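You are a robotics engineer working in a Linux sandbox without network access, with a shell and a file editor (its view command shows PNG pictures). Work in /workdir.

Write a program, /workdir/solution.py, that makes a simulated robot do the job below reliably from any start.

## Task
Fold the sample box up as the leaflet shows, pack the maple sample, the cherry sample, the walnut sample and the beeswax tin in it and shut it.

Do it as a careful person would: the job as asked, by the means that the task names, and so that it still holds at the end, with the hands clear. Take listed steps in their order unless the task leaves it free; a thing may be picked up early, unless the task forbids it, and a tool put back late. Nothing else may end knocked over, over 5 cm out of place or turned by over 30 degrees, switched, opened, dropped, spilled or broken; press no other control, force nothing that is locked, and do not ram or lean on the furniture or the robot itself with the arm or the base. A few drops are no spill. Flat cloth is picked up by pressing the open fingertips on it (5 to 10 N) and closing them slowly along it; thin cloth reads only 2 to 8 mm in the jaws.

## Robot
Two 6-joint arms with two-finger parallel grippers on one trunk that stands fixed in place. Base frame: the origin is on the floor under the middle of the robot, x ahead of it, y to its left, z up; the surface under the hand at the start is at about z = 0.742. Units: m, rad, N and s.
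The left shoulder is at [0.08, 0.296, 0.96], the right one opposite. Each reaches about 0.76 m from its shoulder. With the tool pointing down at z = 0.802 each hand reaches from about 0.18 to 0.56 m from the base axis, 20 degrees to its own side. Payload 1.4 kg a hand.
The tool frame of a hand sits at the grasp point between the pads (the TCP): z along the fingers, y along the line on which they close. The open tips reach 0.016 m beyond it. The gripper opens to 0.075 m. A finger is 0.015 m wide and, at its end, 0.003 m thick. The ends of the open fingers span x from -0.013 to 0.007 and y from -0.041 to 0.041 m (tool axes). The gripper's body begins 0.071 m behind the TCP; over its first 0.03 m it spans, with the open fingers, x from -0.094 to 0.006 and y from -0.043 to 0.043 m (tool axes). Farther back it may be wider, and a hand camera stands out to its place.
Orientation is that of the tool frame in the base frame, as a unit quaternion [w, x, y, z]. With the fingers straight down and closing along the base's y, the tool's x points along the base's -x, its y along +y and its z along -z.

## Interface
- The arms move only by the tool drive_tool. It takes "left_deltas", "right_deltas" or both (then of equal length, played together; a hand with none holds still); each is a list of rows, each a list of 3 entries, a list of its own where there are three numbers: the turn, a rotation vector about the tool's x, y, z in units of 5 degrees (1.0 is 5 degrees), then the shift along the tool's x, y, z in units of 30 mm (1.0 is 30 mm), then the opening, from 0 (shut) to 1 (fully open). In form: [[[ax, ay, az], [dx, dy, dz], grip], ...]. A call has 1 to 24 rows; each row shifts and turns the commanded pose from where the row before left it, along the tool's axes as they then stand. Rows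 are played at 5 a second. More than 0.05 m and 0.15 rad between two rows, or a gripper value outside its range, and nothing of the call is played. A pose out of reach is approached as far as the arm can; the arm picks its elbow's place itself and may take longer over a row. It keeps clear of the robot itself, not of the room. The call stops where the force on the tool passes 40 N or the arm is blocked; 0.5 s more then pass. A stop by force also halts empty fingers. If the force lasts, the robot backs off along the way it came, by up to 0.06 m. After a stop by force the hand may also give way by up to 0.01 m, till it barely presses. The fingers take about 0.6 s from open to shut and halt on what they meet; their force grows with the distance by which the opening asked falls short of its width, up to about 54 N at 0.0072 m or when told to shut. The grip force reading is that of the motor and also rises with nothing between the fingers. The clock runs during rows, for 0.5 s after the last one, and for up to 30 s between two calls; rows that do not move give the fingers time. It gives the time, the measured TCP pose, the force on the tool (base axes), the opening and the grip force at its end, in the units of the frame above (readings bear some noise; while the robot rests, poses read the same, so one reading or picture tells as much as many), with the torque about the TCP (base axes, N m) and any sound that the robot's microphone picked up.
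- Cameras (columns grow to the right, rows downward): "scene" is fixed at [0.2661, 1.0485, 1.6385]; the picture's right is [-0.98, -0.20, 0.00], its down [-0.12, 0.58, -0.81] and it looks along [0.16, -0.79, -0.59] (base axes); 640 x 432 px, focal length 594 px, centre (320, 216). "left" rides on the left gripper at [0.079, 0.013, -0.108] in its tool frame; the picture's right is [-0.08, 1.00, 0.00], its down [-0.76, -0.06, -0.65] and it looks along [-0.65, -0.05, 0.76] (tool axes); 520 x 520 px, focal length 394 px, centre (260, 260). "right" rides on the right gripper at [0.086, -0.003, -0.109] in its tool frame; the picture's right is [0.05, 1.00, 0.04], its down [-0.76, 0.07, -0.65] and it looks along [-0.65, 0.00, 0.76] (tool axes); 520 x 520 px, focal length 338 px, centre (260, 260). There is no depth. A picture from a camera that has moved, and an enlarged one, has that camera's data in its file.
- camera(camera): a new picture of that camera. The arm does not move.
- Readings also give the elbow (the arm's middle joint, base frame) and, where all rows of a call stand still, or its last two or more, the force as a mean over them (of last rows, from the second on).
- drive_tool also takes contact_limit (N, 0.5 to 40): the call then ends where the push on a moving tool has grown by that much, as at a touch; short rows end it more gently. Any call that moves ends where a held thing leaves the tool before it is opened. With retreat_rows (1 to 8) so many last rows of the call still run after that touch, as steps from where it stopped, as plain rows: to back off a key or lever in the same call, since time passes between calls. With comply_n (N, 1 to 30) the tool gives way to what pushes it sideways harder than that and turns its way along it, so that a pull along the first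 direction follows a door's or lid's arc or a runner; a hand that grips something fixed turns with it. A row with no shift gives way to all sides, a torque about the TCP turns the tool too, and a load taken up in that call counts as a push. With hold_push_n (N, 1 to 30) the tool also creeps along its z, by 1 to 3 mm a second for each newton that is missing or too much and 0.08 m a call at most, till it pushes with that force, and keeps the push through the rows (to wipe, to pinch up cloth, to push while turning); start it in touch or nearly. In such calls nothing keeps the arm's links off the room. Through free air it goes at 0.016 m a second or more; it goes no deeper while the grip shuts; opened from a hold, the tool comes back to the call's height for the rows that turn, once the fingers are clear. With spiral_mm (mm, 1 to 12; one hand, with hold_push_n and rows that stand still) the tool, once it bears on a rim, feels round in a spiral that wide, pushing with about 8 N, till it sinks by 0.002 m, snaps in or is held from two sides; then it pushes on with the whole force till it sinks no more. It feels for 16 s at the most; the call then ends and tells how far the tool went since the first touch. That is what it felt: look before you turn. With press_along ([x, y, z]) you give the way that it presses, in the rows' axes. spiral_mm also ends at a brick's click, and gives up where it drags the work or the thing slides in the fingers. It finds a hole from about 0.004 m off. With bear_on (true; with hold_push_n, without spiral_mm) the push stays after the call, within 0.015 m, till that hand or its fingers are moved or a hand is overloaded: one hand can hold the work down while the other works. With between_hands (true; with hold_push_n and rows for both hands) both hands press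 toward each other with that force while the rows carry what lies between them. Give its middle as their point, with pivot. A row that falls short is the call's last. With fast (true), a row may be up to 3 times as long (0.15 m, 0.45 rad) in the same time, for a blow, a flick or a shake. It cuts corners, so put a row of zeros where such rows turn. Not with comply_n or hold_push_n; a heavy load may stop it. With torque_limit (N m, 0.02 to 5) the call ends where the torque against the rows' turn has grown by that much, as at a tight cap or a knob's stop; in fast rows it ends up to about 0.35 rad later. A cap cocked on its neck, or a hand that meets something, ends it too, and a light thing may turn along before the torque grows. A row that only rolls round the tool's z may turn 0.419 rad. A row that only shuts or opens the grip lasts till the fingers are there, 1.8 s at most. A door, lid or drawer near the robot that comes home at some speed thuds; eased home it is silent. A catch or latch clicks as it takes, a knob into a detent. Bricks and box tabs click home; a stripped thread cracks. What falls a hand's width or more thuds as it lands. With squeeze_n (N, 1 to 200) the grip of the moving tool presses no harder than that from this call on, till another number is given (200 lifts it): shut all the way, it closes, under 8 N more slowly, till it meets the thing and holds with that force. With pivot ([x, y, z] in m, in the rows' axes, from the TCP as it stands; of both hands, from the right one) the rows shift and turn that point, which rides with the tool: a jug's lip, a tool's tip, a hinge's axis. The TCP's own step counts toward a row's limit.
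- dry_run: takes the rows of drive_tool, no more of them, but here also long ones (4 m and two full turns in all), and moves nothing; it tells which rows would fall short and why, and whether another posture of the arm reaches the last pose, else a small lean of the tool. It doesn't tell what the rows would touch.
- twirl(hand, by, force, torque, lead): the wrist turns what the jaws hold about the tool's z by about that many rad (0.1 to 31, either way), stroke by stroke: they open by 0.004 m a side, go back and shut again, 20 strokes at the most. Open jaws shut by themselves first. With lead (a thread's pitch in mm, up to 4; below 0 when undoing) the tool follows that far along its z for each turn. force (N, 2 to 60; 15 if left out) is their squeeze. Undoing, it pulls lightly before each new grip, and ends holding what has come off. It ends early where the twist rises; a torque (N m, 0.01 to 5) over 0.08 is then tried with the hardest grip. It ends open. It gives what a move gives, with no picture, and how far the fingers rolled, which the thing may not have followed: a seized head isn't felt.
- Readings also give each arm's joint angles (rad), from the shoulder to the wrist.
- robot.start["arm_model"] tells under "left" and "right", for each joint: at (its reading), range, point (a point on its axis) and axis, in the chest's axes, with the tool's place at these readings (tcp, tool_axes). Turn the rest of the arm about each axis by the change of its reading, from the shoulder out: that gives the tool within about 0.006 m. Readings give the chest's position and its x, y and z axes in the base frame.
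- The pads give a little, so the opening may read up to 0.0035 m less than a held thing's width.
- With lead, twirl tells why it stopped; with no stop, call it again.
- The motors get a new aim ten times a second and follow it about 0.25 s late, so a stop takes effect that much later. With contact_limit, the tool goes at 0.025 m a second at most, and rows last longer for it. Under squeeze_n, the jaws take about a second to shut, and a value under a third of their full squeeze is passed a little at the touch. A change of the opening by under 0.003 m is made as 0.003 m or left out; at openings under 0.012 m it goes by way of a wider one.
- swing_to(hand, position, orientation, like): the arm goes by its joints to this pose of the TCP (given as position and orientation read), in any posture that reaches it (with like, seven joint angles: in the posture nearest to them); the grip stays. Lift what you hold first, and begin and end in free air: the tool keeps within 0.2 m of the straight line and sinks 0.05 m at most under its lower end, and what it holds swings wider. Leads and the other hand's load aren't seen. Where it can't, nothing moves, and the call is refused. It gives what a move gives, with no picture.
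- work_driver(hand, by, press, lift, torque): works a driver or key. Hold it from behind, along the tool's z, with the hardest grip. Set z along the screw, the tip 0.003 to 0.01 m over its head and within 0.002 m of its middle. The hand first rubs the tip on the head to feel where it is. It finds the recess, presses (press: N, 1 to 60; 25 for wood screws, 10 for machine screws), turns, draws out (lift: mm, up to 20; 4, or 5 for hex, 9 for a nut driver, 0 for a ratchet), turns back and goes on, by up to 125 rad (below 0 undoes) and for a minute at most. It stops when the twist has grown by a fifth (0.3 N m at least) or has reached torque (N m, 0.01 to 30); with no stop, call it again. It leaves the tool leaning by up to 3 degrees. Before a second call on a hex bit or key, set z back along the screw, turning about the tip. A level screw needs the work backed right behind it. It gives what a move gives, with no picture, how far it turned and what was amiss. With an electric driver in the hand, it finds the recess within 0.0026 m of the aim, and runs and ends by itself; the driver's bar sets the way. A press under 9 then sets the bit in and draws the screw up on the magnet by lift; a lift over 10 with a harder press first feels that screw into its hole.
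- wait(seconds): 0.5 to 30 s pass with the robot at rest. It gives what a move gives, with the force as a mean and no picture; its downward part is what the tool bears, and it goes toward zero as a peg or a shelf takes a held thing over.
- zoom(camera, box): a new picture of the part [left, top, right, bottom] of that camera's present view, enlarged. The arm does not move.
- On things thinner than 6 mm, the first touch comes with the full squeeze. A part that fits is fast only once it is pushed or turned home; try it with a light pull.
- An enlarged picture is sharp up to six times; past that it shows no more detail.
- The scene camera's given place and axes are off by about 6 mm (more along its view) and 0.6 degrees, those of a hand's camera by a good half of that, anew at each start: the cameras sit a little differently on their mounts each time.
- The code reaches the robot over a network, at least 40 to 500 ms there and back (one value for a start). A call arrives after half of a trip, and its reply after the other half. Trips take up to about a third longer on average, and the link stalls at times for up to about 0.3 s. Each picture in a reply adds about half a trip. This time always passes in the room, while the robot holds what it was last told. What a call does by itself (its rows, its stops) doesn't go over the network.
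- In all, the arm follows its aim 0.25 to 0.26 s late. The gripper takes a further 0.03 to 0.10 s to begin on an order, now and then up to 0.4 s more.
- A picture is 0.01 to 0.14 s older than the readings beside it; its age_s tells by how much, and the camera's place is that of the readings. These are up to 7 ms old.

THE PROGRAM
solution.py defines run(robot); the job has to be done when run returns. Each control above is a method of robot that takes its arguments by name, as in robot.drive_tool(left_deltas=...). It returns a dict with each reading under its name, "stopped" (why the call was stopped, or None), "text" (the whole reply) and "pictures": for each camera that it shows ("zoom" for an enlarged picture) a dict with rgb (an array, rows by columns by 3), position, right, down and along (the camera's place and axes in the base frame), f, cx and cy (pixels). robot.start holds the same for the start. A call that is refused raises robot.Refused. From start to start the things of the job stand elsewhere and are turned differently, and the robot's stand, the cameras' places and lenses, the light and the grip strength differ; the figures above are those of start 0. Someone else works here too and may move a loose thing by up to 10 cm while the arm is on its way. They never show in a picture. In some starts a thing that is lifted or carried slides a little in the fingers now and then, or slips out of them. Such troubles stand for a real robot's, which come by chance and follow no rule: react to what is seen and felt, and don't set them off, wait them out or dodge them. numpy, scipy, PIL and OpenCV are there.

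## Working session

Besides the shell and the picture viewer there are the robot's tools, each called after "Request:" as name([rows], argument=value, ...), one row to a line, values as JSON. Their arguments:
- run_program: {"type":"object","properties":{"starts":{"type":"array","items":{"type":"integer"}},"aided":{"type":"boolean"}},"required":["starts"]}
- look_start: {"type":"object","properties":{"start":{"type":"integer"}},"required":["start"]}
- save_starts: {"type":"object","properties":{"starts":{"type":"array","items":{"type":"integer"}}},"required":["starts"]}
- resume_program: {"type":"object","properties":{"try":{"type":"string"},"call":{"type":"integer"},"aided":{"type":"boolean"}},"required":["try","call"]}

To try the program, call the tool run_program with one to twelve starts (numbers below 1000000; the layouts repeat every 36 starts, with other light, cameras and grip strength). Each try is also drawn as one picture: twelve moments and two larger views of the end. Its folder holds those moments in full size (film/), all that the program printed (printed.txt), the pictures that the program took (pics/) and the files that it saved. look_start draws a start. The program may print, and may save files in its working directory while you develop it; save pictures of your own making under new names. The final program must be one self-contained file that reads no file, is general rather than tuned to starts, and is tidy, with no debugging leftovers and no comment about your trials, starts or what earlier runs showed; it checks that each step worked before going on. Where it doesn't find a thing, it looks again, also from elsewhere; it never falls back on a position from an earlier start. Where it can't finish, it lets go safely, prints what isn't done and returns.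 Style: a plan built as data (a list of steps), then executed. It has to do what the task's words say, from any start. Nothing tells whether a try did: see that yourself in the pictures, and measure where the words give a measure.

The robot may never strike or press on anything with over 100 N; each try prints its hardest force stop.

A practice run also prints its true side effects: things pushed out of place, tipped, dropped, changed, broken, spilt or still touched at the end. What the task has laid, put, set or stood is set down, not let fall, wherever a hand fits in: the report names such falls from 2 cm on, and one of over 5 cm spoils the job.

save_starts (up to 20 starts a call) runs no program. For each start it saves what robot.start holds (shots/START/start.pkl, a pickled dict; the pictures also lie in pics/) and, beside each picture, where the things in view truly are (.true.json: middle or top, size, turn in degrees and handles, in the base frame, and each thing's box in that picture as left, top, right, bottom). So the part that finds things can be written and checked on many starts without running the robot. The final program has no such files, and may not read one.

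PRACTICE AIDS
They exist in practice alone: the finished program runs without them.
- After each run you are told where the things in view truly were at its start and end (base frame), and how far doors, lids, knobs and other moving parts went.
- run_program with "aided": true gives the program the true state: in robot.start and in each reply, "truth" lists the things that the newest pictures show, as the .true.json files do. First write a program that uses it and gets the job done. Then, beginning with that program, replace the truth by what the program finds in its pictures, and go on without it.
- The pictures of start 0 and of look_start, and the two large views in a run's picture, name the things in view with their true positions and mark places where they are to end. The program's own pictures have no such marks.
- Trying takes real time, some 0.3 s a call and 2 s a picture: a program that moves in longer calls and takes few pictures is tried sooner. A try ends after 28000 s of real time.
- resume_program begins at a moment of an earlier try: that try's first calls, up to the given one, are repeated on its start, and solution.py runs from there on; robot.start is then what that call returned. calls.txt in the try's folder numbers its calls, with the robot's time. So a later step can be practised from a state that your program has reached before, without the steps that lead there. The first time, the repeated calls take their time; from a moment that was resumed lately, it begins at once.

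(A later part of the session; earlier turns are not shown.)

```bash
cd /workdir && cat src/carton.py src/job.py
```

```text
# ---------------------------------------------------------------- the box

def both_halves(*corners):
    return [(-u, v) for u, v in corners[::-1]] + list(corners)


# The blank in mm; u across, v toward the lid. Name: (parent, point on the crease, way out from it, outline).
MIDDLE_PANELS = {
    "base": (None, (0, 0), (0, 1), both_halves((96.5, -81.5), (96.5, 81.5))),
    "front wall": ("base", (0, -81.5), (0, -1), both_halves((98, -132.5), (98, -81.5))),
    "wall top": ("front wall", (0, -132.5), (0, -1), both_halves((93.5, -139.5), (93.5, -132.5))),
    "inner wall": ("wall top", (0, -139.5), (0, -1), both_halves((91, -187.3), (93.5, -139.5))),
    "back wall": ("base", (0, 81.5), (0, 1), both_halves((96.7, 81.5), (96.7, 132.5))),
    "lid": ("back wall", (0, 132.5), (0, 1), both_halves((92, 132.5), (92, 285.5))),
    "flap": ("lid", (0, 285.5), (0, 1), both_halves((87.5, 285.5), (76, 328)))}
PAIRED_PANELS = {
    "side": ("base", (96.5, 0), (1, 0), [(96.5, -78), (147.5, -78), (147.5, 78), (96.5, 78)]),
    "front ear": ("side", (96.5, -78), (0, -1), [(99.5, -78), (99.5, -137), (135.5, -137), (145.5, -117), (145.5, -78)]),
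    "back ear": ("side", (96.5, 78), (0, 1), [(99.5, 78), (99.5, 137), (135.5, 137), (145.5, 117), (145.5, 78)]),
    "wing": ("lid", (92, 209), (1, 0),
             [(92, 138.5), (103, 142), (115, 151.5), (126, 167), (135, 186), (135, 262), (92, 278.7)])}


class Panel:
    """A stiff piece of the blank, in the flat blank's frame."""

    def __init__(self, parent, crease, out, outline, mirror=1):
        self.parent = parent
        self.crease, self.out = vec(mirror * crease[0], crease[1], 0) / 1000, vec(mirror * out[0], out[1], 0)
        self.axis = np.cross(self.out, EZ)
        self.corners = np.array([(mirror * u, v, 0) for u, v in outline]) / 1000
        self.length = np.max((self.corners - self.crease) @ self.out)
        normals, levels, marks, ways = [EZ, -EZ], [CARD / 2] * 2, [], []
        for a, b in zip(self.corners, np.roll(self.corners, -1, axis=0)):
            normal = unit(np.cross(b - a, EZ))
            normals.append(normal * np.sign(normal @ (a - self.corners.mean(axis=0))))
            levels.append(normals[-1] @ a)
            count = int(np.linalg.norm(b - a) / 0.0065)
            for share in (np.arange(count) + 0.5) / count:
                marks += [a + (b - a) * share + face * CARD / 2 * EZ for face in (1, -1)]
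                ways += [unit(b - a)] * 2
        self.normals, self.levels, self.marks, self.ways = map(np.array, (normals, levels, marks, ways))


class Carton:
    """The box: where its base lies and how far each crease is bent, in degrees."""

    def __init__(self, place):
        self.place = place
        self.near = 1 if place[0, 0] < 0 else -1
        self.panels = {name: Panel(*shape) for name, shape in MIDDLE_PANELS.items()}
        for word, mirror in (("near", self.near), ("far", -self.near)):
            for name, (parent, *shape) in PAIRED_PANELS.items():
                self.panels[f"{word} {name}"] = Panel(f"{word} side" if parent == "side" else parent, *shape, mirror)
        self.angles = dict.fromkeys(self.panels, 0.0)

    def way(self, nearer, lidward, up):
        return self.place[:3, :3] @ vec(self.near * nearer, lidward, up)

    def at(self, nearer, lidward, up):
        """A point given in mm from the middle of the base."""
        return self.place[:3, 3] + self.way(nearer, lidward, up) / 1000

    def frames(self, changes=None):
        angles, frames = {**self.angles, **(changes or {})}, {None: self.place}
        for name, panel in self.panels.items():
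            frames[name] = frames[panel.parent] @ about(panel.crease, turn(panel.axis, angles[name]))
        return frames

    def carried_by(self, name):
        names = [name]
        for other, panel in self.panels.items():
            if panel.parent in names:
                names.append(other)
        return names

    def corners(self):
        frames = self.frames()
        return np.vstack([apply(frames[name], panel.corners) for name, panel in self.panels.items()])

    def blocks(self, changes=None, but=()):
        frames = self.frames(changes)
        return [Block(frames[name], panel.corners.min(axis=0) - CARD / 2 * EZ, panel.corners.max(axis=0) + CARD / 2 * EZ)
                for name, panel in self.panels.items() if name not in but]

    def trace(self, frames, eye, rays):
        """For each ray, the depth at which it meets the card, and what it meets: 2 a face, 1 a cut edge, 0 nothing."""
        depth, kind = np.full(len(rays), 9.0), np.zeros(len(rays), int)
        for name, panel in self.panels.items():
            slope = rays @ frames[name][:3, :3] @ panel.normals.T + 1e-12
            reach = (panel.levels - panel.normals @ apply(inverse(frames[name]), eye)) / slope
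            entries = np.where(slope < 0, reach, -9.0)
            entry = entries.max(axis=1)
            hit = (entry > 0) & (entry < np.where(slope > 0, reach, 9.0).min(axis=1)) & (entry < depth)
            depth[hit], kind[hit] = entry[hit], 1 + (entries[hit].argmax(axis=1) < 2)
        return depth, kind

    def edges(self, view, frames, names):
        """The visible marks on these panels' edges: panel, point, pixel, ways along and across, brighter side."""
        owners = np.concatenate([[name] * len(self.panels[name].marks) for name in names])
        points = np.vstack([apply(frames[name], self.panels[name].marks) for name in names])
        ways = np.vstack([self.panels[name].ways @ frames[name][:3, :3].T for name in names])
        pixels, depth = view.pixels(points), apply(inverse(view.place), points)[:, 2]
        along = view.pixels(points + 0.001 * ways) - pixels
        keep = view.shows(pixels) & (depth > 0.03) & (np.linalg.norm(along, axis=1) * depth > 3e-4 * view.f)
        owners, points, pixels, depth, along = (part[keep] for part in (owners, points, pixels, depth, along))
        across = along[:, ::-1] * (1, -1) / np.linalg.norm(along, axis=1, keepdims=True)
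        (depth_a, kind_a), (depth_b, kind_b) = (
            self.trace(frames, view.place[:3, 3], view.rays(pixels + side * across)) for side in (-0.7, 0.7))
        keep = (np.minimum(depth_a, depth_b) > depth - 0.004) & ((kind_a != kind_b) | (np.abs(depth_a - depth_b) > 0.012))
        return [part[keep] for part in (owners, points, pixels, along, across, np.sign(kind_a - kind_b))]

    def contrast(self, view, edges, offsets):
        """How much each mark looks like its edge at these offsets (pixels) across it."""
        _, _, pixels, along, across, sign = edges
        steps = np.concatenate([offsets - 1, offsets + 1])
        line = pixels[:, None] + across[:, None] * steps[:, None]
        before, after = np.split(sum(sample(view.brown, line + along[:, None] * run) for run in range(-3, 4)) / 7, 2, axis=1)
        change = (before - after) / (before + after + 20)
        return np.where(sign[:, None] == 0, np.abs(change), change * sign[:, None])

    def search(self, views, name, candidates, panels):
        """Sets a crease to the angle at which the pictures bear out these panels' edges best."""
        scores = -0.002 * np.abs(candidates - self.angles[name])
        for k, angle in enumerate(candidates):
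            for view in views:
                edges = self.edges(view, self.frames({name: angle}), panels)
                if len(edges[0]):
                    contrast = self.contrast(view, edges, np.arange(-2.0, 2.1)).max(axis=1)
                    scores[k] += np.sum(np.clip(contrast, 0, 0.11) - 0.065)
        self.angles[name] = float(candidates[np.argmax(np.convolve(np.pad(scores, 1, "edge"), [0.5, 1, 0.5], "valid"))])

    def shift(self, views, names, reach):
        """Moves the model over the table to where the pictures' card-coloured parts are."""
        frames, middle = self.frames(), self.at(0, 40, 0)
        steps, angles = np.arange(-reach, reach + 1e-6, 0.003), np.arange(-round(330 * reach), round(330 * reach) + 1)
        moves = np.array([(x, y, 0) for x in steps for y in steps])
        scores = -0.1 * np.abs(angles)[:, None] - 40 * np.linalg.norm(moves, axis=1)
        for view in views:
            _, points, pixels, _, across, _ = self.edges(view, frames, names)
            inward = across * 0.006 * view.f / apply(inverse(view.place), points)[:, 2:]
            ahead, behind = (self.trace(frames, view.place[:3, 3], view.rays(pixels + k * inward))[1] > 0 for k in (1, -1))
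            inward, points = (inward * np.where(ahead, 1, -1)[:, None])[ahead != behind], points[ahead != behind]
            card = np.clip(view.warmth, -0.04, 0.14)
            for k, angle in enumerate(angles if len(points) else ()):
                pixels = view.pixels(apply(about(middle, turn(EZ, angle)), points) + moves[:, None])
                fit = sum(sample(card, pixels + run * inward) - sample(card, pixels - run * inward) for run in (0.4, 1))
                scores[k] += np.sum(np.where(view.shows(pixels), fit, 0.2), axis=1)
        k, move = np.unravel_index(scores.argmax(), scores.shape)
        self.place = pose(None, moves[move]) @ about(middle, turn(EZ, angles[k])) @ self.place

    def track(self, views, unsure, reach):
        """Finds the box again; unsure gives the span of angles in which to look for the creases that were worked."""
        sure = [name for name in self.panels if not any(name in self.carried_by(other) for other in unsure)]
        self.shift(views, sure, reach)
        self.refine(views, sure, (), (0.008, 0.005, 0.003, 0.002))
        for k, (name, (low, high)) in enumerate(unsure.items()):
            later = [moved for other in list(unsure)[k + 1:] for moved in self.carried_by(other)]
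            self.search(views, name, np.arange(low, high + 1, 1.5), [moved for moved in self.carried_by(name) if moved not in later])
        return self.refine(views, list(self.panels), unsure, (0.004, 0.003, 0.002, 0.0015))

    def refine(self, views, names, unsure, searches):
        """Fits place and angles to the edges. Tells for each panel how many marks fit and how many were looked for."""
        creases = list(self.panels)[1:]
        loose = [4 if name in unsure else 0.3 if max(abs(self.angles[name]), self.angles[self.panels[name].parent]) < 1 else 0.8
                 for name in creases]
        spread = np.concatenate([[0.01, 0.01, 0.05], np.radians(loose)] + [
            np.repeat((0.004, 0.003) if view.camera == "scene" else (0.001, 0.005), 3) for view in views])
        total = np.zeros(len(spread))
        for search in searches:
            frames, rows, gaps, tally = self.frames(), [np.diag(1 / spread)], [-total / spread], {}
            for k, view in enumerate(views):
                edges = owners, points, pixels, _, across, _ = self.edges(view, frames, names)
                if not len(owners):
                    continue
                scale = view.f / apply(inverse(view.place), points)[:, 2]
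                window = np.maximum(search * scale, 2.0)
                offsets = np.arange(-np.ceil(window.max()), np.ceil(window.max()) + 0.1, 0.25)
                contrast = self.contrast(view, edges, offsets) * np.maximum(1 - 0.5 * (offsets / window[:, None]) ** 4, 0)
                gap, noise = offsets[contrast.argmax(axis=1)], np.maximum(0.0006 * scale, 0.7)
                weight = np.clip(contrast.max(axis=1) / 0.06 - 0.5, 0, 1) / (1 + (2 * gap / window) ** 2) / noise
                motions = [EX + 0 * points, EY + 0 * points, np.cross(EZ, points - self.place[:3, 3])]
                for name in creases:
                    panel, T = self.panels[name], frames[name]
                    motions.append(np.cross(T[:3, :3] @ panel.axis, points - apply(T, panel.crease))
                                   * np.isin(owners, self.carried_by(name))[:, None])
                for other in range(len(views)):
                    motions += [-(other == k) * (axis + 0 * points) for axis in np.eye(3)]
                    motions += [-(other == k) * np.cross(axis, points - view.place[:3, 3]) for axis in np.eye(3)]
                slopes = np.sum((view.pixels(points + 1e-5 * np.array(motions)) - pixels) * across, axis=2).T * 1e5
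                rows.append(slopes * weight[:, None])
                gaps.append(gap * weight)
                fits = (contrast.max(axis=1) > 0.05) & (np.abs(gap) < 1.7 * noise)
                for name in self.panels:
                    tally[name] = tally.get(name, 0) + vec(fits[owners == name].sum(), np.sum(owners == name))
            step = np.linalg.lstsq(np.vstack(rows), np.concatenate(gaps), rcond=None)[0]
            total += step
            self.place = pose(rot(EZ * step[2]) @ self.place[:3, :3], self.place[:3, 3] + (*step[:2], 0))
            for name, change in zip(creases, step[3:]):
                self.angles[name] += np.degrees(change)
            for view, change in zip(views, step[3 + len(creases):].reshape(-1, 6)):
                view.place = pose(rot(change[3:]) @ view.place[:3, :3], view.place[:3, 3] + change[:3])
        return {name: tally.get(name, vec(0, 0)) for name in self.panels}


# ---------------------------------------------------------------- moving and looking

TIP = vec(-0.001, 0, 0.0165)
USUAL_POSTURE = vec(0.5, 0.5, 1.4, 1, 1.57, 0)
PARKED = vec(-0.3, -0.7, 2.2, 1.2, 1.57, 0)


def tip_at(R, point, tip=TIP):
    return pose(R, point - R @ tip)


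def raised(T, height):
    return pose(None, height * EZ) @ T


class Bench:
    """What is known of the workplace, and how the arms get about in it."""

    def __init__(self, robot):
        self.rig = Rig(robot)
        self.table = 0.742
        self.leaflet = [Block(np.eye(4), (0.68, -0.4, 0), (1, 0.2, 1.05))]
        self.carton = None
        self.items = {}

    def low_things(self, but=()):
        """The table and what lies on it, but for some panels or items."""
        return ([Block(np.eye(4), (0.1, -2, 0), (2, 2, self.table))] + (self.carton.blocks(but=but) if self.carton else [])
                + [item.block() for name, item in self.items.items() if name not in but])

    def travel(self, hand, q, extra=()):
        arm = self.rig.arms[hand]
        obstacles = TRUNK + self.leaflet + self.low_things() + [Balls(self.rig.balls(other_hand(hand)))] + list(extra)
        way = find_way(arm, q, self.rig.gap(hand), obstacles)
        if way is None:
            raise Failure(f"the {hand} arm finds no free way")
        self.rig.swing({hand: way})

    def park(self, hand):
        self.travel(hand, PARKED)

    def postures(self, hand, poses):
        """Motor angles for a series of poses; None if one is out of reach."""
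        arm, found = self.rig.arms[hand], [USUAL_POSTURE]
        for T in poses:
            if np.linalg.norm(apply(T, (-0.044, 0, -0.166)) - arm.chain.points[0] - 0.04 * EZ) > 0.62:
                return None
            q, miss = arm.solve(T, found[-1])
            if miss > 5e-4:
                return None
            found.append(q)
        return found[1:]

    def choose(self, hand, options, gap=0.0, but=(), avoid=(), fingers=6):
        """Of options (cost, poses, anything), the cheapest that leaves room: (motor angles, poses, anything)."""
        arm, best = self.rig.arms[hand], (np.inf, None)
        high, low = TRUNK + self.leaflet, self.low_things(but)
        for cost, poses, payload in sorted(options, key=lambda option: option[0]):
            if cost >= best[0]:
                break
            postures, room = self.postures(hand, poses), 1.0
            for q in postures or ():
                balls = arm_balls(arm, q, gap)
                room = min(room, np.min((q - arm.chain.low) / SAFE_FROM_LOW), np.min((arm.chain.high - q) / SAFE_FROM_HIGH),
                           *((thing.clearance(balls) - 0.008) / 0.025 for thing in high),
                           *((thing.clearance(balls) - 0.012) / 0.04 for thing in avoid),
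                           *(thing.clearance(balls[fingers:]) / 0.012 for thing in low))
            if postures and room > 0:
                cost += 40 * (1 - room) + 70 * max(0, 1.1 - min(q[2] for q in postures))
                best = min(best, (cost, (postures, poses, payload)), key=lambda option: option[0])
        if best[1] is None:
            raise Failure(f"the {hand} hand has no room")
        print('   choose', hand, 'cost %.0f' % best[0], 'z', self.carton.place[:3,:3].T@best[1][1][0][:3,2]*100, 'q', np.degrees(best[1][0][0]).round(), 'min q3 %.0f' % np.degrees(min(q[2] for q in best[1][0]))) #D
        return best[1]

    def leanings(self, hand, point):
        """(Cost, orientation) of a hand that points down at a place."""
        home = unit((self.rig.arms[hand].chain.points[0] - point) * (1, 1, 0))
        for lean in range(0, 51, 10):
            for aside in (0, -30, 30, -60, 60, -90, 90) if lean else (0,):
                tilt = turn(np.cross(EZ, turn(EZ, aside) @ home), lean)
                for roll in (0, -45, 45, -90, 90):
                    yield lean / 2 + abs(aside) / 30 + abs(roll) / 30, tilt @ tool_axes(-EZ, turn(EZ, roll) @ home)

    def swept(self, hand, postures, gap):
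        return Balls(np.vstack([arm_balls(self.rig.arms[hand], q, gap) for q in postures]))

    def hold(self, hand, spots, avoid, force=25):
        """Presses the box to the table with the shut fingers at one of the spots, clear of what is to be avoided."""
        self.let_go(hand)
        options = [(cost + 2 * k, [raised(tip_at(R, spot), height) for height in (0.03, 0, 0.07)], None)
                   for k, spot in enumerate(spots) for cost, R in self.leanings(hand, spot)]
        postures, (above, T, _), _ = self.choose(hand, options, avoid=avoid)
        self.set_gap(hand, 0)
        if self.swept(hand, postures, 0).clearance(self.rig.balls(other_hand(hand))) < 0.03:
            self.park(other_hand(hand))
        self.travel(hand, postures[0])
        self.rig.move({hand: [Goal(raised(T, -0.001)), Goal(T, -force * EZ, TIP)]}, speed=0.06)

    def let_go(self, hand, height=0.06):
        """Lifts a hand that presses on something."""
        if self.rig.arms[hand].load.any():
            T = self.rig.aim(hand)
            self.rig.move({hand: [Goal(T), Goal(raised(T, 0.01), rows=2), Goal(raised(T, height))]})

    def settle(self, hand, goal, within=0.0012):
        """Brings a hand that has come to rest near a goal closer to it."""
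        for _ in range(3):
            lag = goal.pose[:3, 3] - self.rig.tool(hand)[:3, 3]
            if np.linalg.norm(lag) < within:
                break
            further = copy.copy(goal)
            further.pose = pose(None, np.clip(0.8 * lag, -0.006, 0.006)) @ self.rig.aim(hand)
            self.rig.move({hand: further})

    def set_gap(self, hand, gap):
        if abs(self.rig.arms[hand].grip * 0.075 - gap) > 1e-4:
            self.rig.move({hand: Goal(self.rig.aim(hand), gap=gap)}, rest=1, squeeze_n=200)

    def viewpoint(self, hand, point, toward):
        """Takes a hand to where its camera looks down on a point, from about the given side."""
        arm, options = self.rig.arms[hand], []
        sight = arm.mount[:3, :3] @ unit((0, -0.17, 1))
        for aside in range(-150, 181, 30):
            for lean in (-20, 0, 20):
                for sideways in (0, -20, 20):
                    R = tool_axes(-EZ, turn(EZ, aside) @ toward) @ turn(EY, -lean) @ turn(EX, sideways)
                    for distance in (0.33, 0.39):
                        T = tip_at(R, point, arm.mount[:3, 3] + distance * sight)
                        options.append((abs(aside) / 4 + (lean + 20) / 5 + abs(sideways) / 10 + 30 * distance, [T], None))
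        margin = Block(np.eye(4), (0.1, -2, 0), (2, 2, self.table + 0.02))
        postures, _, _ = self.choose(hand, options, self.rig.gap(hand), fingers=0,
                                     avoid=[Balls(self.rig.balls(other_hand(hand))), margin])
        self.travel(hand, postures[0])

    def watch(self, hand, unsure=None, reach=0.015):
        """Finds the box and its creases anew, with one hand's camera and the scene camera."""
        corners = self.carton.corners()
        views = [self.rig.look(hand), self.rig.look_scene(np.vstack([corners, corners + 0.05 * EZ]))]
        before = copy.deepcopy(self.carton), [v.place.copy() for v in views] #D
        tally = self.carton.track(views, unsure or {}, reach)
        report(self, views, before, unsure, reach, tally) #D
        fitting, sought = sum(tally.values())
        if fitting < max(40, 0.6 * sought):
            raise Failure("the box isn't seen where it should be")
        return tally
```

```bash
cd /workdir && cat src/fold.py src/dev.py exp/a5.py
```

```text
# ---------------------------------------------------------------- folding

ROLLED = ("front wall", "wall top", "inner wall")


def springback(angle):
    """By how many degrees a crease opens again after it was bent that far."""
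    return min(angle, 0.42 * angle + 6)


class Crease:
    """The crease of a panel that starts flat on the table, at the place where it is worked."""

    DEPTH = 0.014

    def __init__(self, carton, name, spot):
        panel, T = carton.panels[name], carton.place
        self.name, self.width = name, np.ptp(panel.corners @ panel.axis)
        self.length = max(np.max((carton.panels[other].corners - panel.crease) @ panel.out) for other in carton.carried_by(name))
        self.out, self.axis = T[:3, :3] @ panel.out, T[:3, :3] @ panel.axis
        self.origin = apply(T, panel.crease)
        self.origin += self.axis * (self.axis @ (carton.at(*spot, 0) - self.origin))

    def radial(self, angle):
        return cosd(angle) * self.out + sind(angle) * EZ

    def normal(self, angle):
        return self.radial(angle + 90)

    def finger(self, R, gap):
        """The tip of the outer finger's pad in the tool frame; of the inner one for a negative gap."""
        return TIP + np.sign(R[:, 1] @ self.out) * gap / 2 * EY

    def pinched(self, R, roll, gap):
        """The pose with the inner fingertip on the card just behind the crease."""
        point = self.origin - 0.010 * self.out + (CARD / 2 + 0.005 * abs(R[2, 0])) * EZ
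        return tip_at(turn(self.axis, roll) @ R, point, self.finger(R, -gap))

    def pushed(self, angle, moment):
        """Where an upright finger's tip is that holds the panel at an angle, and the force that it needs."""
        corner = self.origin + self.length * self.radial(angle) - CARD / 2 * self.normal(angle)
        if angle > 90:
            return corner - self.DEPTH * self.radial(angle), moment / (self.length - self.DEPTH) * self.normal(angle)
        way = self.normal(max(angle, 80))
        return corner - min(self.DEPTH, self.length * sind(angle)) * EZ, moment / self.length * way / (way @ self.normal(angle))

    def angle_at(self, point):
        """The angle at which the panel is held by an upright finger with its tip at this point."""
        run, rise = (point - self.origin) @ self.out, (point - self.origin)[2]
        if run > CARD / 2:
            return np.degrees(np.arccos(min(1, (run - CARD / 2) / self.length)))
        return np.degrees(np.arctan2(-run, rise) + np.arcsin(CARD / 2 / max(np.hypot(run, rise), CARD))) + 90


class Job(Bench):
    stiffness = 0.026

    def hand(self, role):
        """The hand at the box's "front" or the one at its "lid"."""
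        return HANDS[(role == "lid") == (self.carton.near > 0)]

    def slide_blank(self, target):
        """Drags the flat blank to a place with the fingertips of both hands."""
        carton, rig = self.carton, self.rig
        for _ in range(4):
            middle = pose(None, (0, 0.07, 0))
            miss = difference(carton.place @ middle, target @ middle)
            print('slide miss', miss[:2]*1000, np.degrees(miss[5:])) #D
            if np.linalg.norm(miss[:2]) < 0.015 and abs(miss[5]) < 0.06:
                return
            motions = [blend(carton.place @ middle, target @ middle, share) @ inverse(carton.place @ middle)
                       for share in np.linspace(0, 1.08, 7)]
            ways, avoid = {}, []
            for role, lidward in (("front", -50), ("lid", 210)):
                hand, spot = self.hand(role), carton.at(0, lidward, 1.5)
                track = [apply(motion, spot) for motion in motions]
                options = [(cost, [tip_at(R, p) for p in (spot + 0.03 * EZ, spot, track[3], track[-1], track[-1] + 0.06 * EZ)], R)
                           for cost, R in self.leanings(hand, spot)]
                postures, poses, R = self.choose(hand, options, avoid=avoid)
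                avoid = [self.swept(hand, postures, 0)]
                self.travel(hand, postures[0])
                pull = 6.5 * (track[-1] - spot) / max(0.008, np.linalg.norm(track[-1] - spot))
                ways[hand] = [Goal(poses[1], -15 * EZ, TIP)] + [Goal(tip_at(R, p), pull - 15 * EZ, TIP) for p in track[1:]]
            rig.move({hand: [Goal(way[0].pose)] + way for hand, way in ways.items()}, speed=0.03)
            for _ in range(3):
                lags = {hand: (apply(way[-1].pose, TIP) - apply(rig.tool(hand), TIP)) * (1, 1, 0) for hand, way in ways.items()}
                print('    lags', [l*1000 for l in lags.values()]) #D
                if np.abs(list(lags.values())).max() < 0.005:
                    break
                rig.move({hand: Goal(pose(None, np.clip(lag, -0.02, 0.02)) @ rig.aim(hand), rig.arms[hand].load[:3], TIP)
                          for hand, lag in lags.items()}, speed=0.03)
            stand = {hand: rig.tool(hand) for hand in HANDS}
            rig.move({hand: [Goal(T, -10 * EZ, TIP), Goal(T), Goal(raised(T, 0.05), rows=3)] for hand, T in stand.items()})
            self.park(self.hand("lid"))
            self.viewpoint(self.hand("front"), apply(target, (0, 0.04, 0)), carton.way(1, -1, 0))
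            carton.place = target.copy()
            self.watch(self.hand("front"), reach=0.045)
        raise Failure("the blank doesn't slide to its place")

    def straddles(self, crease):
        """(Cost, orientation) of a hand whose jaws close across a crease."""
        for side in (1, -1):
            for lean in range(-40, 41, 10):
                yield abs(lean) / 2, turn(crease.out, lean) @ tool_axes(-EZ, side * crease.axis)

    def pry(self, hand, R, crease):
        """Starts a flat panel upward: pinches it between its edge and a fingertip behind the crease, and rolls the hand."""
        rig, wide = self.rig, crease.length + 0.019

        def goal(roll, gap, force, rows=1):
            return Goal(crease.pinched(R, roll, gap), -force * EZ, crease.finger(R, -gap), rows=rows)

        rig.move({hand: [Goal(raised(goal(-3, wide, 0).pose, height)) for height in (0.02, -0.003)] + [goal(-3, wide, 26)]}, speed=0.05)
        s1(self, hand, crease.finger(R, -wide), 'down'); s1(self, hand, crease.finger(R, wide)) #D
        rig.arms[hand].grip = 0.0
        try:
            rig.move({hand: goal(-3, wide - 0.008, 26, rows=9)}, squeeze_n=7.9)
            rig.move({hand: goal(-3, rig.gap(hand), 26, rows=4)}, squeeze_n=11)
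            s1(self, hand, crease.finger(R, rig.gap(hand)), 'sq') #D
            if rig.gap(hand) > crease.length - 0.002:
                top = 42
                rig.move({hand: [goal(roll, rig.gap(hand), 26, rows=3) for roll in np.linspace(0, top, top // 5)]})
                print('     pry', top, mm(self, apply(rig.tool(hand), crease.finger(R, rig.gap(hand)))), rig.gap(hand), rig.reply[hand+'_gripper_force']) #D
            rig.move({hand: Goal(rig.aim(hand), -5 * EZ, crease.finger(R, -wide), gap=wide)}, squeeze_n=200)
        except Halt:
            print('     pry slipped') #D
            self.set_gap(hand, wide)
        rig.move({hand: [Goal(raised(rig.aim(hand), 0.003)), Goal(raised(crease.pinched(R, 0, wide), 0.065), rows=3)]}, rest=1)

    def sweep(self, hand, R, crease, peak):
        """Pushes a raised panel over to an angle with the pad of one finger, and eases it back."""
        rig, start = self.rig, self.carton.angles[crease.name]
        wide, lift = max(0.035, crease.length * cosd(start) + 0.019), 0.005 * abs(R[2, 0]) * EZ

        def goal(angle, share=1.0, extra=0.0):
            gap = np.interp(angle, (start, max(80, start + 1)), (wide, 0.035))
            point, force = crease.pushed(angle, self.stiffness * crease.width * springback(max(angle, 90)))
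            tip = crease.finger(R, gap)
            return Goal(tip_at(R, point + lift, tip), share * force + extra * unit(force), tip, gap)

        first = goal(start, 0)
        beside = pose(None, 0.007 * crease.out) @ first.pose
        rig.move({hand: [Goal(raised(beside, 0.03), gap=first.gap), Goal(beside), first]}, speed=0.06)
        angle, extra = start, 0.0
        if start < 60:
            rig.move({hand: [goal(angle) for angle in np.linspace(start, 60, 7)]}, speed=0.02)
            angle = 60
            s1(self, hand, crease.finger(R, rig.gap(hand)), '60') #D
        for _ in range(14):
            aim = min(angle + 10, peak)
            rig.move({hand: goal(aim, min(1, (aim - start) / springback(aim)), extra)}, speed=0.02)
            tip = apply(rig.tool(hand), crease.finger(R, rig.gap(hand))) - lift
            angle = crease.angle_at(tip)
            print('     %.0f is %.0f r %.0f' % (aim, angle, 1000 * np.linalg.norm(np.cross(tip - crease.origin, crease.axis))), 'ff', dirn(self, rig.arms[hand].load[:3]), 'push', dirn(self, rig.push(hand, crease.finger(R, 0.035))), true_angle(self, crease.name)) #D
            if angle > min(peak - 1.5, aim + 18, 165):
                break
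            extra = np.clip(extra + np.interp(angle, (100, 140), (0.1, 0.3)) * (aim - angle), -2, 12)
        if peak > 165:
            angle = peak
            rig.move({hand: goal(peak, 1, 12)}, speed=0.02, rest=3); s1(self, hand, crease.finger(R, 0.035))
        peek(self, hand, 'peak') #D
        rest = angle - springback(angle)
        back = [goal(step, max(0, 0.7 * (step - rest) / (angle - rest))) for step in np.linspace(angle, rest - 12, 8)]
        rig.move({hand: back + [Goal(raised(back[-1].pose, 0.045))]}, speed=0.05)
        self.carton.angles[crease.name] = rest

    def fold(self, role, name, spot, holds, peak, least):
        hand, crease = self.hand(role), Crease(self.carton, name, spot)
        wide = crease.length + 0.019
        options = [(cost, [raised(crease.pinched(R, 0, wide), 0.065), crease.pinched(R, -3, wide), crease.pinched(R, 42, wide)]
                    + [tip_at(R, crease.pushed(angle, 0)[0], crease.finger(R, 0.035)) for angle in (80, peak)], R)
                   for cost, R in self.straddles(crease)]
        self.let_go(hand)
        postures, _, R = self.choose(hand, options, wide, but=self.carton.carried_by(name))
        self.hold(other_hand(hand), [self.carton.at(*spot, 1.5) for spot in holds], [self.swept(hand, postures, wide)])
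        self.travel(hand, postures[0])
        self.watch(hand, reach=0.006)
        for _ in range(6):
            crease = Crease(self.carton, name, spot)
            if self.carton.angles[name] < 15:
                self.set_gap(hand, wide)
                self.pry(hand, R, crease)
                self.watch(hand, {name: (0, 40)}, reach=0.006)
            else:
                self.sweep(hand, R, crease, peak)
                self.rig.move({hand: Goal(raised(crease.pinched(R, 0, wide), 0.085))}, rest=1)
                self.watch(hand, {name: (10, 120), **{ear: (-55, 5) for ear in self.carton.carried_by(name)[1:]}})
            if self.carton.angles[name] >= least:
                return

    def on_ear(self, name, angle, facing, lean):
        """The pose of a hand that has an ear between its jaws."""
        ear = self.carton.panels[name]
        up = self.carton.panels[ear.parent].out
        R = tool_axes(-up, facing * ear.out) @ turn(EY, lean)
        return (self.carton.frames({name: angle, ear.parent: 87})[name]
                @ tip_at(R, ear.crease + (0.041 + 0.003 * facing) * ear.out + 0.045 * up, vec(-0.007, 0, -0.002)))

    def tuck(self, role, name, holds, peak=160, least=75):
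        """Twists an ear inward between the jaws, so far that it stays at about a right angle."""
        hand, rig, carton = self.hand(role), self.rig, self.carton
        side, start, options = carton.panels[name].parent, 0.7 * carton.angles[name], []
        for facing, first, last in itertools.product((1, -1), range(-30, 31, 15), range(-30, 31, 15)):
            def grasp(angle, facing=facing, leans=(first, last)):
                return self.on_ear(name, angle, facing, np.interp(angle, (0, 150), leans))
            poses = [raised(grasp(start), 0.05)] + [grasp(angle) for angle in np.linspace(start, peak + 3, 5)] + [raised(grasp(85), 0.05)]
            options.append(((abs(first) + abs(last) + abs(first - last)) / 6, poses, grasp))
        self.let_go(hand)
        postures, _, grasp = self.choose(hand, options, 0.026, but=[name, side])
        self.hold(other_hand(hand), [carton.at(*spot, 1.5) for spot in holds], [self.swept(hand, postures, 0.026)])
        self.set_gap(hand, 0.04)
        self.travel(hand, postures[0])
        self.watch(hand, reach=0.006)
        for _ in range(3):
            start, rest = max(carton.angles[name], 0.7 * carton.angles[name]), peak - 4 - springback(peak)
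            rig.move({hand: [Goal(raised(grasp(start), 0.04)), Goal(grasp(start)), Goal(grasp(start), gap=0.005, rows=4)]}, speed=0.06)
            rig.move({hand: [Goal(grasp(angle)) for angle in np.linspace(start, peak, 12)]}, speed=0.04, rest=1)
            s1(self, hand); print('      ', np.degrees(difference(rig.aim(hand), rig.tool(hand))[3:]), angles(rig.robot)) #D
            rig.move({hand: [Goal(grasp(angle), gap=gap) for angle, gap in np.linspace((peak - 5, 0.013), (rest, 0.03), 6)]
                      + [Goal(raised(grasp(rest), 0.05))]}, speed=0.06, rest=1)
            carton.angles[name] = rest
            self.watch(hand, {side: (55, 100), name: (0, 130)})
            if carton.angles[name] >= least:
                return
            peak = min(peak + least + 8 - carton.angles[name], 170)

    def rolling(self, R, angles, gap):
        """The goal for the leading finger that holds the front wall, its top and the inner wall at these angles."""
        carton, depth, total = self.carton, 0.019, sum(angles)
        frames, inward = carton.frames(dict(zip(ROLLED, angles))), carton.way(0, 1, 0)
        T = frames["inner wall"]
        contact = apply(T, (0, -0.1873 + depth * (total > 100), -CARD / 2))
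        if total <= 100:
            tip = contact - min(depth, contact[2] - self.table) * EZ - (0.003 + 0.27 * depth) * inward
        else:
            tip = contact - np.interp(total, (150, 210), (0.003, 0)) * inward
        levers = [np.cross(carton.place[:3, :3] @ carton.panels[name].axis, contact - apply(frames[name], carton.panels[name].crease))
                  for name in ROLLED]
        if angles[0] < 90:
            force = np.interp(angles[0], (15, 60), (3.8, 2.4)) * inward + np.interp(angles[0], (0, 30), (1.0, 0)) * EZ
        else:
            way = T[:3, 2] if total < 165 else sind(165) * inward + cosd(165) * EZ
            force = 0.21 / np.linalg.norm(levers[1 if angles[1] < 90 else 2]) * way
        point = TIP + np.sign(R[:, 1] @ inward) * gap / 2 * EY
        return Goal(tip_at(R, tip + 0.005 * abs(R[2, 0]) * EZ, point), force, point, gap)

    def roll_front(self):
        hand, rig, carton = self.hand("front"), self.rig, self.carton
        crease = Crease(carton, "wall top", (0, 0))
        wide = crease.length + 0.019
        options = [(cost, [raised(crease.pinched(R, 0, wide), 0.065), crease.pinched(R, -3, wide), crease.pinched(R, 42, wide)]
                    + [self.rolling(R, angles, 0.045).pose for angles in ((45, 40, 5), (90, 60, 10), (90, 90, 80))], R)
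                   for cost, R in self.straddles(crease)]
        self.let_go(hand)
        postures, _, R = self.choose(hand, options, wide, but=ROLLED)
        self.hold(other_hand(hand), [carton.at(0, v, 1.5) for v in (40, 55)], [self.swept(hand, postures, 0.045)])
        self.travel(hand, postures[0])
        self.watch(hand, reach=0.006)
        for _ in range(4):
            self.set_gap(hand, wide)
            self.pry(hand, R, Crease(carton, "wall top", (0, 0)))
            carton.angles["wall top"] = 10
            self.watch(hand, {"inner wall": (-10, 30)}, reach=0.006)
            if carton.angles["inner wall"] > 4:
                break
        self.R = R; checkpoint(self, 'pried') #D
        self.roll(hand, R)

    def roll(self, hand, R):
        rig, carton = self.rig, self.carton
        start = vec(*(carton.angles[name] for name in ROLLED))
        first = pose(None, carton.way(0, -0.007, 0)) @ self.rolling(R, start, 0.012).pose
        rig.move({hand: [Goal(raised(first, 0.03), gap=0.012), Goal(first)]}, speed=0.06)
        bent = start + (0, 12, 5)
        stages = [(*start, 0.012), (start[0] + 8, *bent[1:], 0.012), (45, *bent[1:], 0.03), (89, *bent[1:], 0.046), (90, 65, 10, 0.046), (90, 90, 12, 0.046),
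                  (90, 90, 28, 0.044), (90, 90, 50, 0.030), (90, 90, 70, 0.02)]
        for a, b in zip(stages, stages[1:]):
            way = [self.rolling(R, values[:3], values[3]) for values in np.linspace(a, b, 5)[1:]]
            rig.move({hand: way}, speed=0.025)
            s1(self, hand, TIP + np.sign(R[:, 1] @ carton.way(0, 1, 0)) * rig.gap(hand) / 2 * EY, str(np.round(b[:3])) + str(dirn(self, way[-1].load[:3]))); print('        ', angles(rig.robot)) #D
        T = rig.tool(hand)
        for squeeze in (12, 20, 30):
            rig.move({hand: Goal(T, -2 * EZ, gap=0)}, rest=6, squeeze_n=squeeze)
            s1(self, hand); print('        ', angles(rig.robot)) #D
            if "click" in rig.reply["text"]:
                break
        rig.move({hand: [Goal(rig.tool(hand), gap=0.035, rows=4), Goal(raised(T, 0.07))]}, speed=0.06, squeeze_n=200)
        peek(self, hand, 'done') #D


import copy, pickle, time, os, traceback
np.set_printoptions(precision=1,suppress=True,linewidth=200)
class Spy:
    """Logs every call."""
    def __init__(s,robot):
        s.robot=robot; s.start=robot.start; s.Refused=robot.Refused; s.log=[]; s.n=0; s.tag=''; s.last=robot.start; s.truth={}; s.job=None
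    def __getattr__(s,name):
        f=getattr(s.robot,name)
        def call(**kw):
            s.n+=1
            r=f(**kw)
            if 'clock' in r:
                if r.get('truth'): s.truth={t['name'].replace('sample box ',''):t for t in r['truth']}
                s.last=r; s.log.append(dict(kind='move',n=s.n,tag=s.tag,grip={h:a.grip for h,a in s.job.rig.arms.items()} if s.job else None,load={h:a.load for h,a in s.job.rig.arms.items()} if s.job else None,sent={h:a.sent.copy() for h,a in s.job.rig.arms.items()} if s.job else None,aim={h:a.aim.copy() for h,a in s.job.rig.arms.items()} if s.job else None,r={k:v for k,v in r.items() if k not in('pictures','truth')}))
                extra=[l for l in r['text'].split('\n') if not l.startswith(('left_','right_','clock','chest','left joints','right joints','stops so far'))]
                if extra: print('   [%d]'%s.n,' | '.join(extra)[:300])
            for k,p in (r.get('pictures') or {}).items():
                if r.get('truth'): s.truth={t['name'].replace('sample box ',''):t for t in r['truth']}
                s.log.append(dict(kind='pic',n=s.n,cam=kw.get('camera',k),tag=s.tag,pic=p,truth=s.truth,r={k:v for k,v in s.last.items() if k not in('pictures','truth')}))
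            return r
        return call
def angles(spy):
    T=spy.truth; b=T.get('sample box')
    return ' '.join('%s=%g'%(''.join(w[0] for w in n.split()) if n!='lid' else 'lid',t['now']) for n,t in sorted(T.items()) if 'now' in t and abs(t['now'])>1.5)+(' box %s %s tilt %s'%(b['centre'],b['yaw'],b['tilt']) if b else '')
def checkpoint(job,name):
    spy=job.rig.robot; job.rig.robot=None
    pickle.dump((job,spy.n,spy.start),open('ck_%s.pkl'%name,'wb')); job.rig.robot=spy
    print('CHECKPOINT',name,'call',spy.n,'clock',spy.last['clock'])
def restore(spy,path,later=None):
    import glob
    job,n,start=pickle.load(open(glob.glob('/workdir/runs/'+path.replace('/','*/ck_')+'.pkl')[0],'rb'))
    job.rig.robot=spy; job.rig.reply=spy.start if 'clock' in spy.start else job.rig.reply; spy.last=job.rig.reply; spy.start=start; spy.n=n; spy.job=job
    if later:
        r,n=later.split(':'); spy.n=int(n); e=[e for e in pickle.load(open(glob.glob('/workdir/runs/'+r+'*/log.pkl')[0],'rb'))['log'] if e['kind']=='move' and e['n']<=int(n)][-1]
        job.rig.reply=spy.last=e['r']
        for h,a in job.rig.arms.items(): a.sent=e['sent'][h]; a.aim=e['aim'][h]; a.grip=e.get('grip',{}).get(h,min(1,e['r'][h+'_finger_gap']/.075)); a.load=e.get('load',{}).get(h,np.zeros(6))
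    return job
def run(robot):
    spy=Spy(robot)
    try: main(spy)
    except Exception: traceback.print_exc(file=_sys.stdout)
    finally:
        pickle.dump(dict(start=spy.start,log=spy.log),open('log.pkl','wb'))
        print('.'*2000)


def tname(c,n):
    n=n.replace('near','right' if c.near>0 else 'left').replace('far','left' if c.near>0 else 'right')
    return n.replace('wing','lid wing').replace('flap','lid flap')
def short(n): return ''.join(w[0] for w in n.split()) if ' ' in n and 'wing' not in n else n.replace('ear ','').replace('ar ','')
def report(job,views,before,unsure,reach,tally):
    spy=job.rig.robot; c=job.carton; T={}
    for e in [e for e in spy.log if e['kind']=='pic'][-len(views):]: T.update(e['truth'])
    spy.log.append(dict(kind='watch',n=spy.n,before=before,after=copy.deepcopy(c),places=[v.place for v in views],hidden=[np.packbits(v.hidden) for v in views],unsure=unsure,reach=reach,truth=T))
    out=[]
    for n,a in c.angles.items():
        t=T.get(tname(c,n),{}).get('now')
        if n in (unsure or {}) or (t is not None and abs(t-a)>3): out.append('%s=%.0f(%s)[%d/%d]'%(short(n),a,t,*tally[n]))
    d=difference(before[0].place,c.place); b=T.get('sample box')
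    print('  [%d] watch'%spy.n,' '.join(out),'fit %d/%d'%tuple(sum(tally.values())),'moved',(d[:2]*1000).round(),'%.1f'%np.degrees(d[5]),*(('err',((c.place[:3,3]-b['centre'])*1000).round(),'tilt',b['tilt']) if b else ()))
def peek(job,cam='scene',tag=''):
    spy=job.rig.robot; spy.tag=tag
    if cam=='scene': c=job.carton.corners(); job.rig.look_scene(np.vstack([c,c+0.05*EZ]))
    else: spy.camera(camera=cam)
    spy.tag=''; print(f'  [{spy.n}] {tag}:',angles(spy))
def mm(job,p): return (apply(inverse(job.carton.place),p)*1000*(job.carton.near,1,1)).round(1)
def dirn(job,f): return (job.carton.place[:3,:3].T@f*(job.carton.near,1,1)).round(1)
def s1(job,h,tip=None,tag=''):
    rig=job.rig; tip=TIP if tip is None else tip
    print('   ',tag,h[0],'aim',mm(job,apply(rig.aim(h),tip)),'is',mm(job,apply(rig.tool(h),tip)),'F',dirn(job,rig.reply[h+'_force']),'push',dirn(job,rig.push(h,tip)),'g%.1f'%(rig.gap(h)*1000))
def true_angle(job,n): return job.rig.robot.truth.get(tname(job.carton,n),{}).get('now')
def main(spy):
    job=restore(spy,'039/fs','045:229'); c=job.carton; c.angles.update({'near side':81,'far side':94,'far front ear':-40,'far back ear':-40})
    def attempt(f,*a):
        try: f(*a)
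        except Failure as e: print('FAILED',e)
    attempt(job.fold,'front','near side',(0,-40),[(0,40),(-40,60),(0,70),(-70,70)],157,80); checkpoint(job,'ns')
    attempt(job.fold,'lid','near wing',(0,235),[(0,160),(-40,160),(-70,150)],177,70); checkpoint(job,'nw')
    job.tuck('front','far front ear',[(0,60),(0,110),(0,160),(0,210)]); checkpoint(job,'ffe')
    job.tuck('front','near front ear',[(0,60),(0,110),(0,160),(0,210)]); checkpoint(job,'nfe')
    job.roll_front(); checkpoint(job,'rolled')
```

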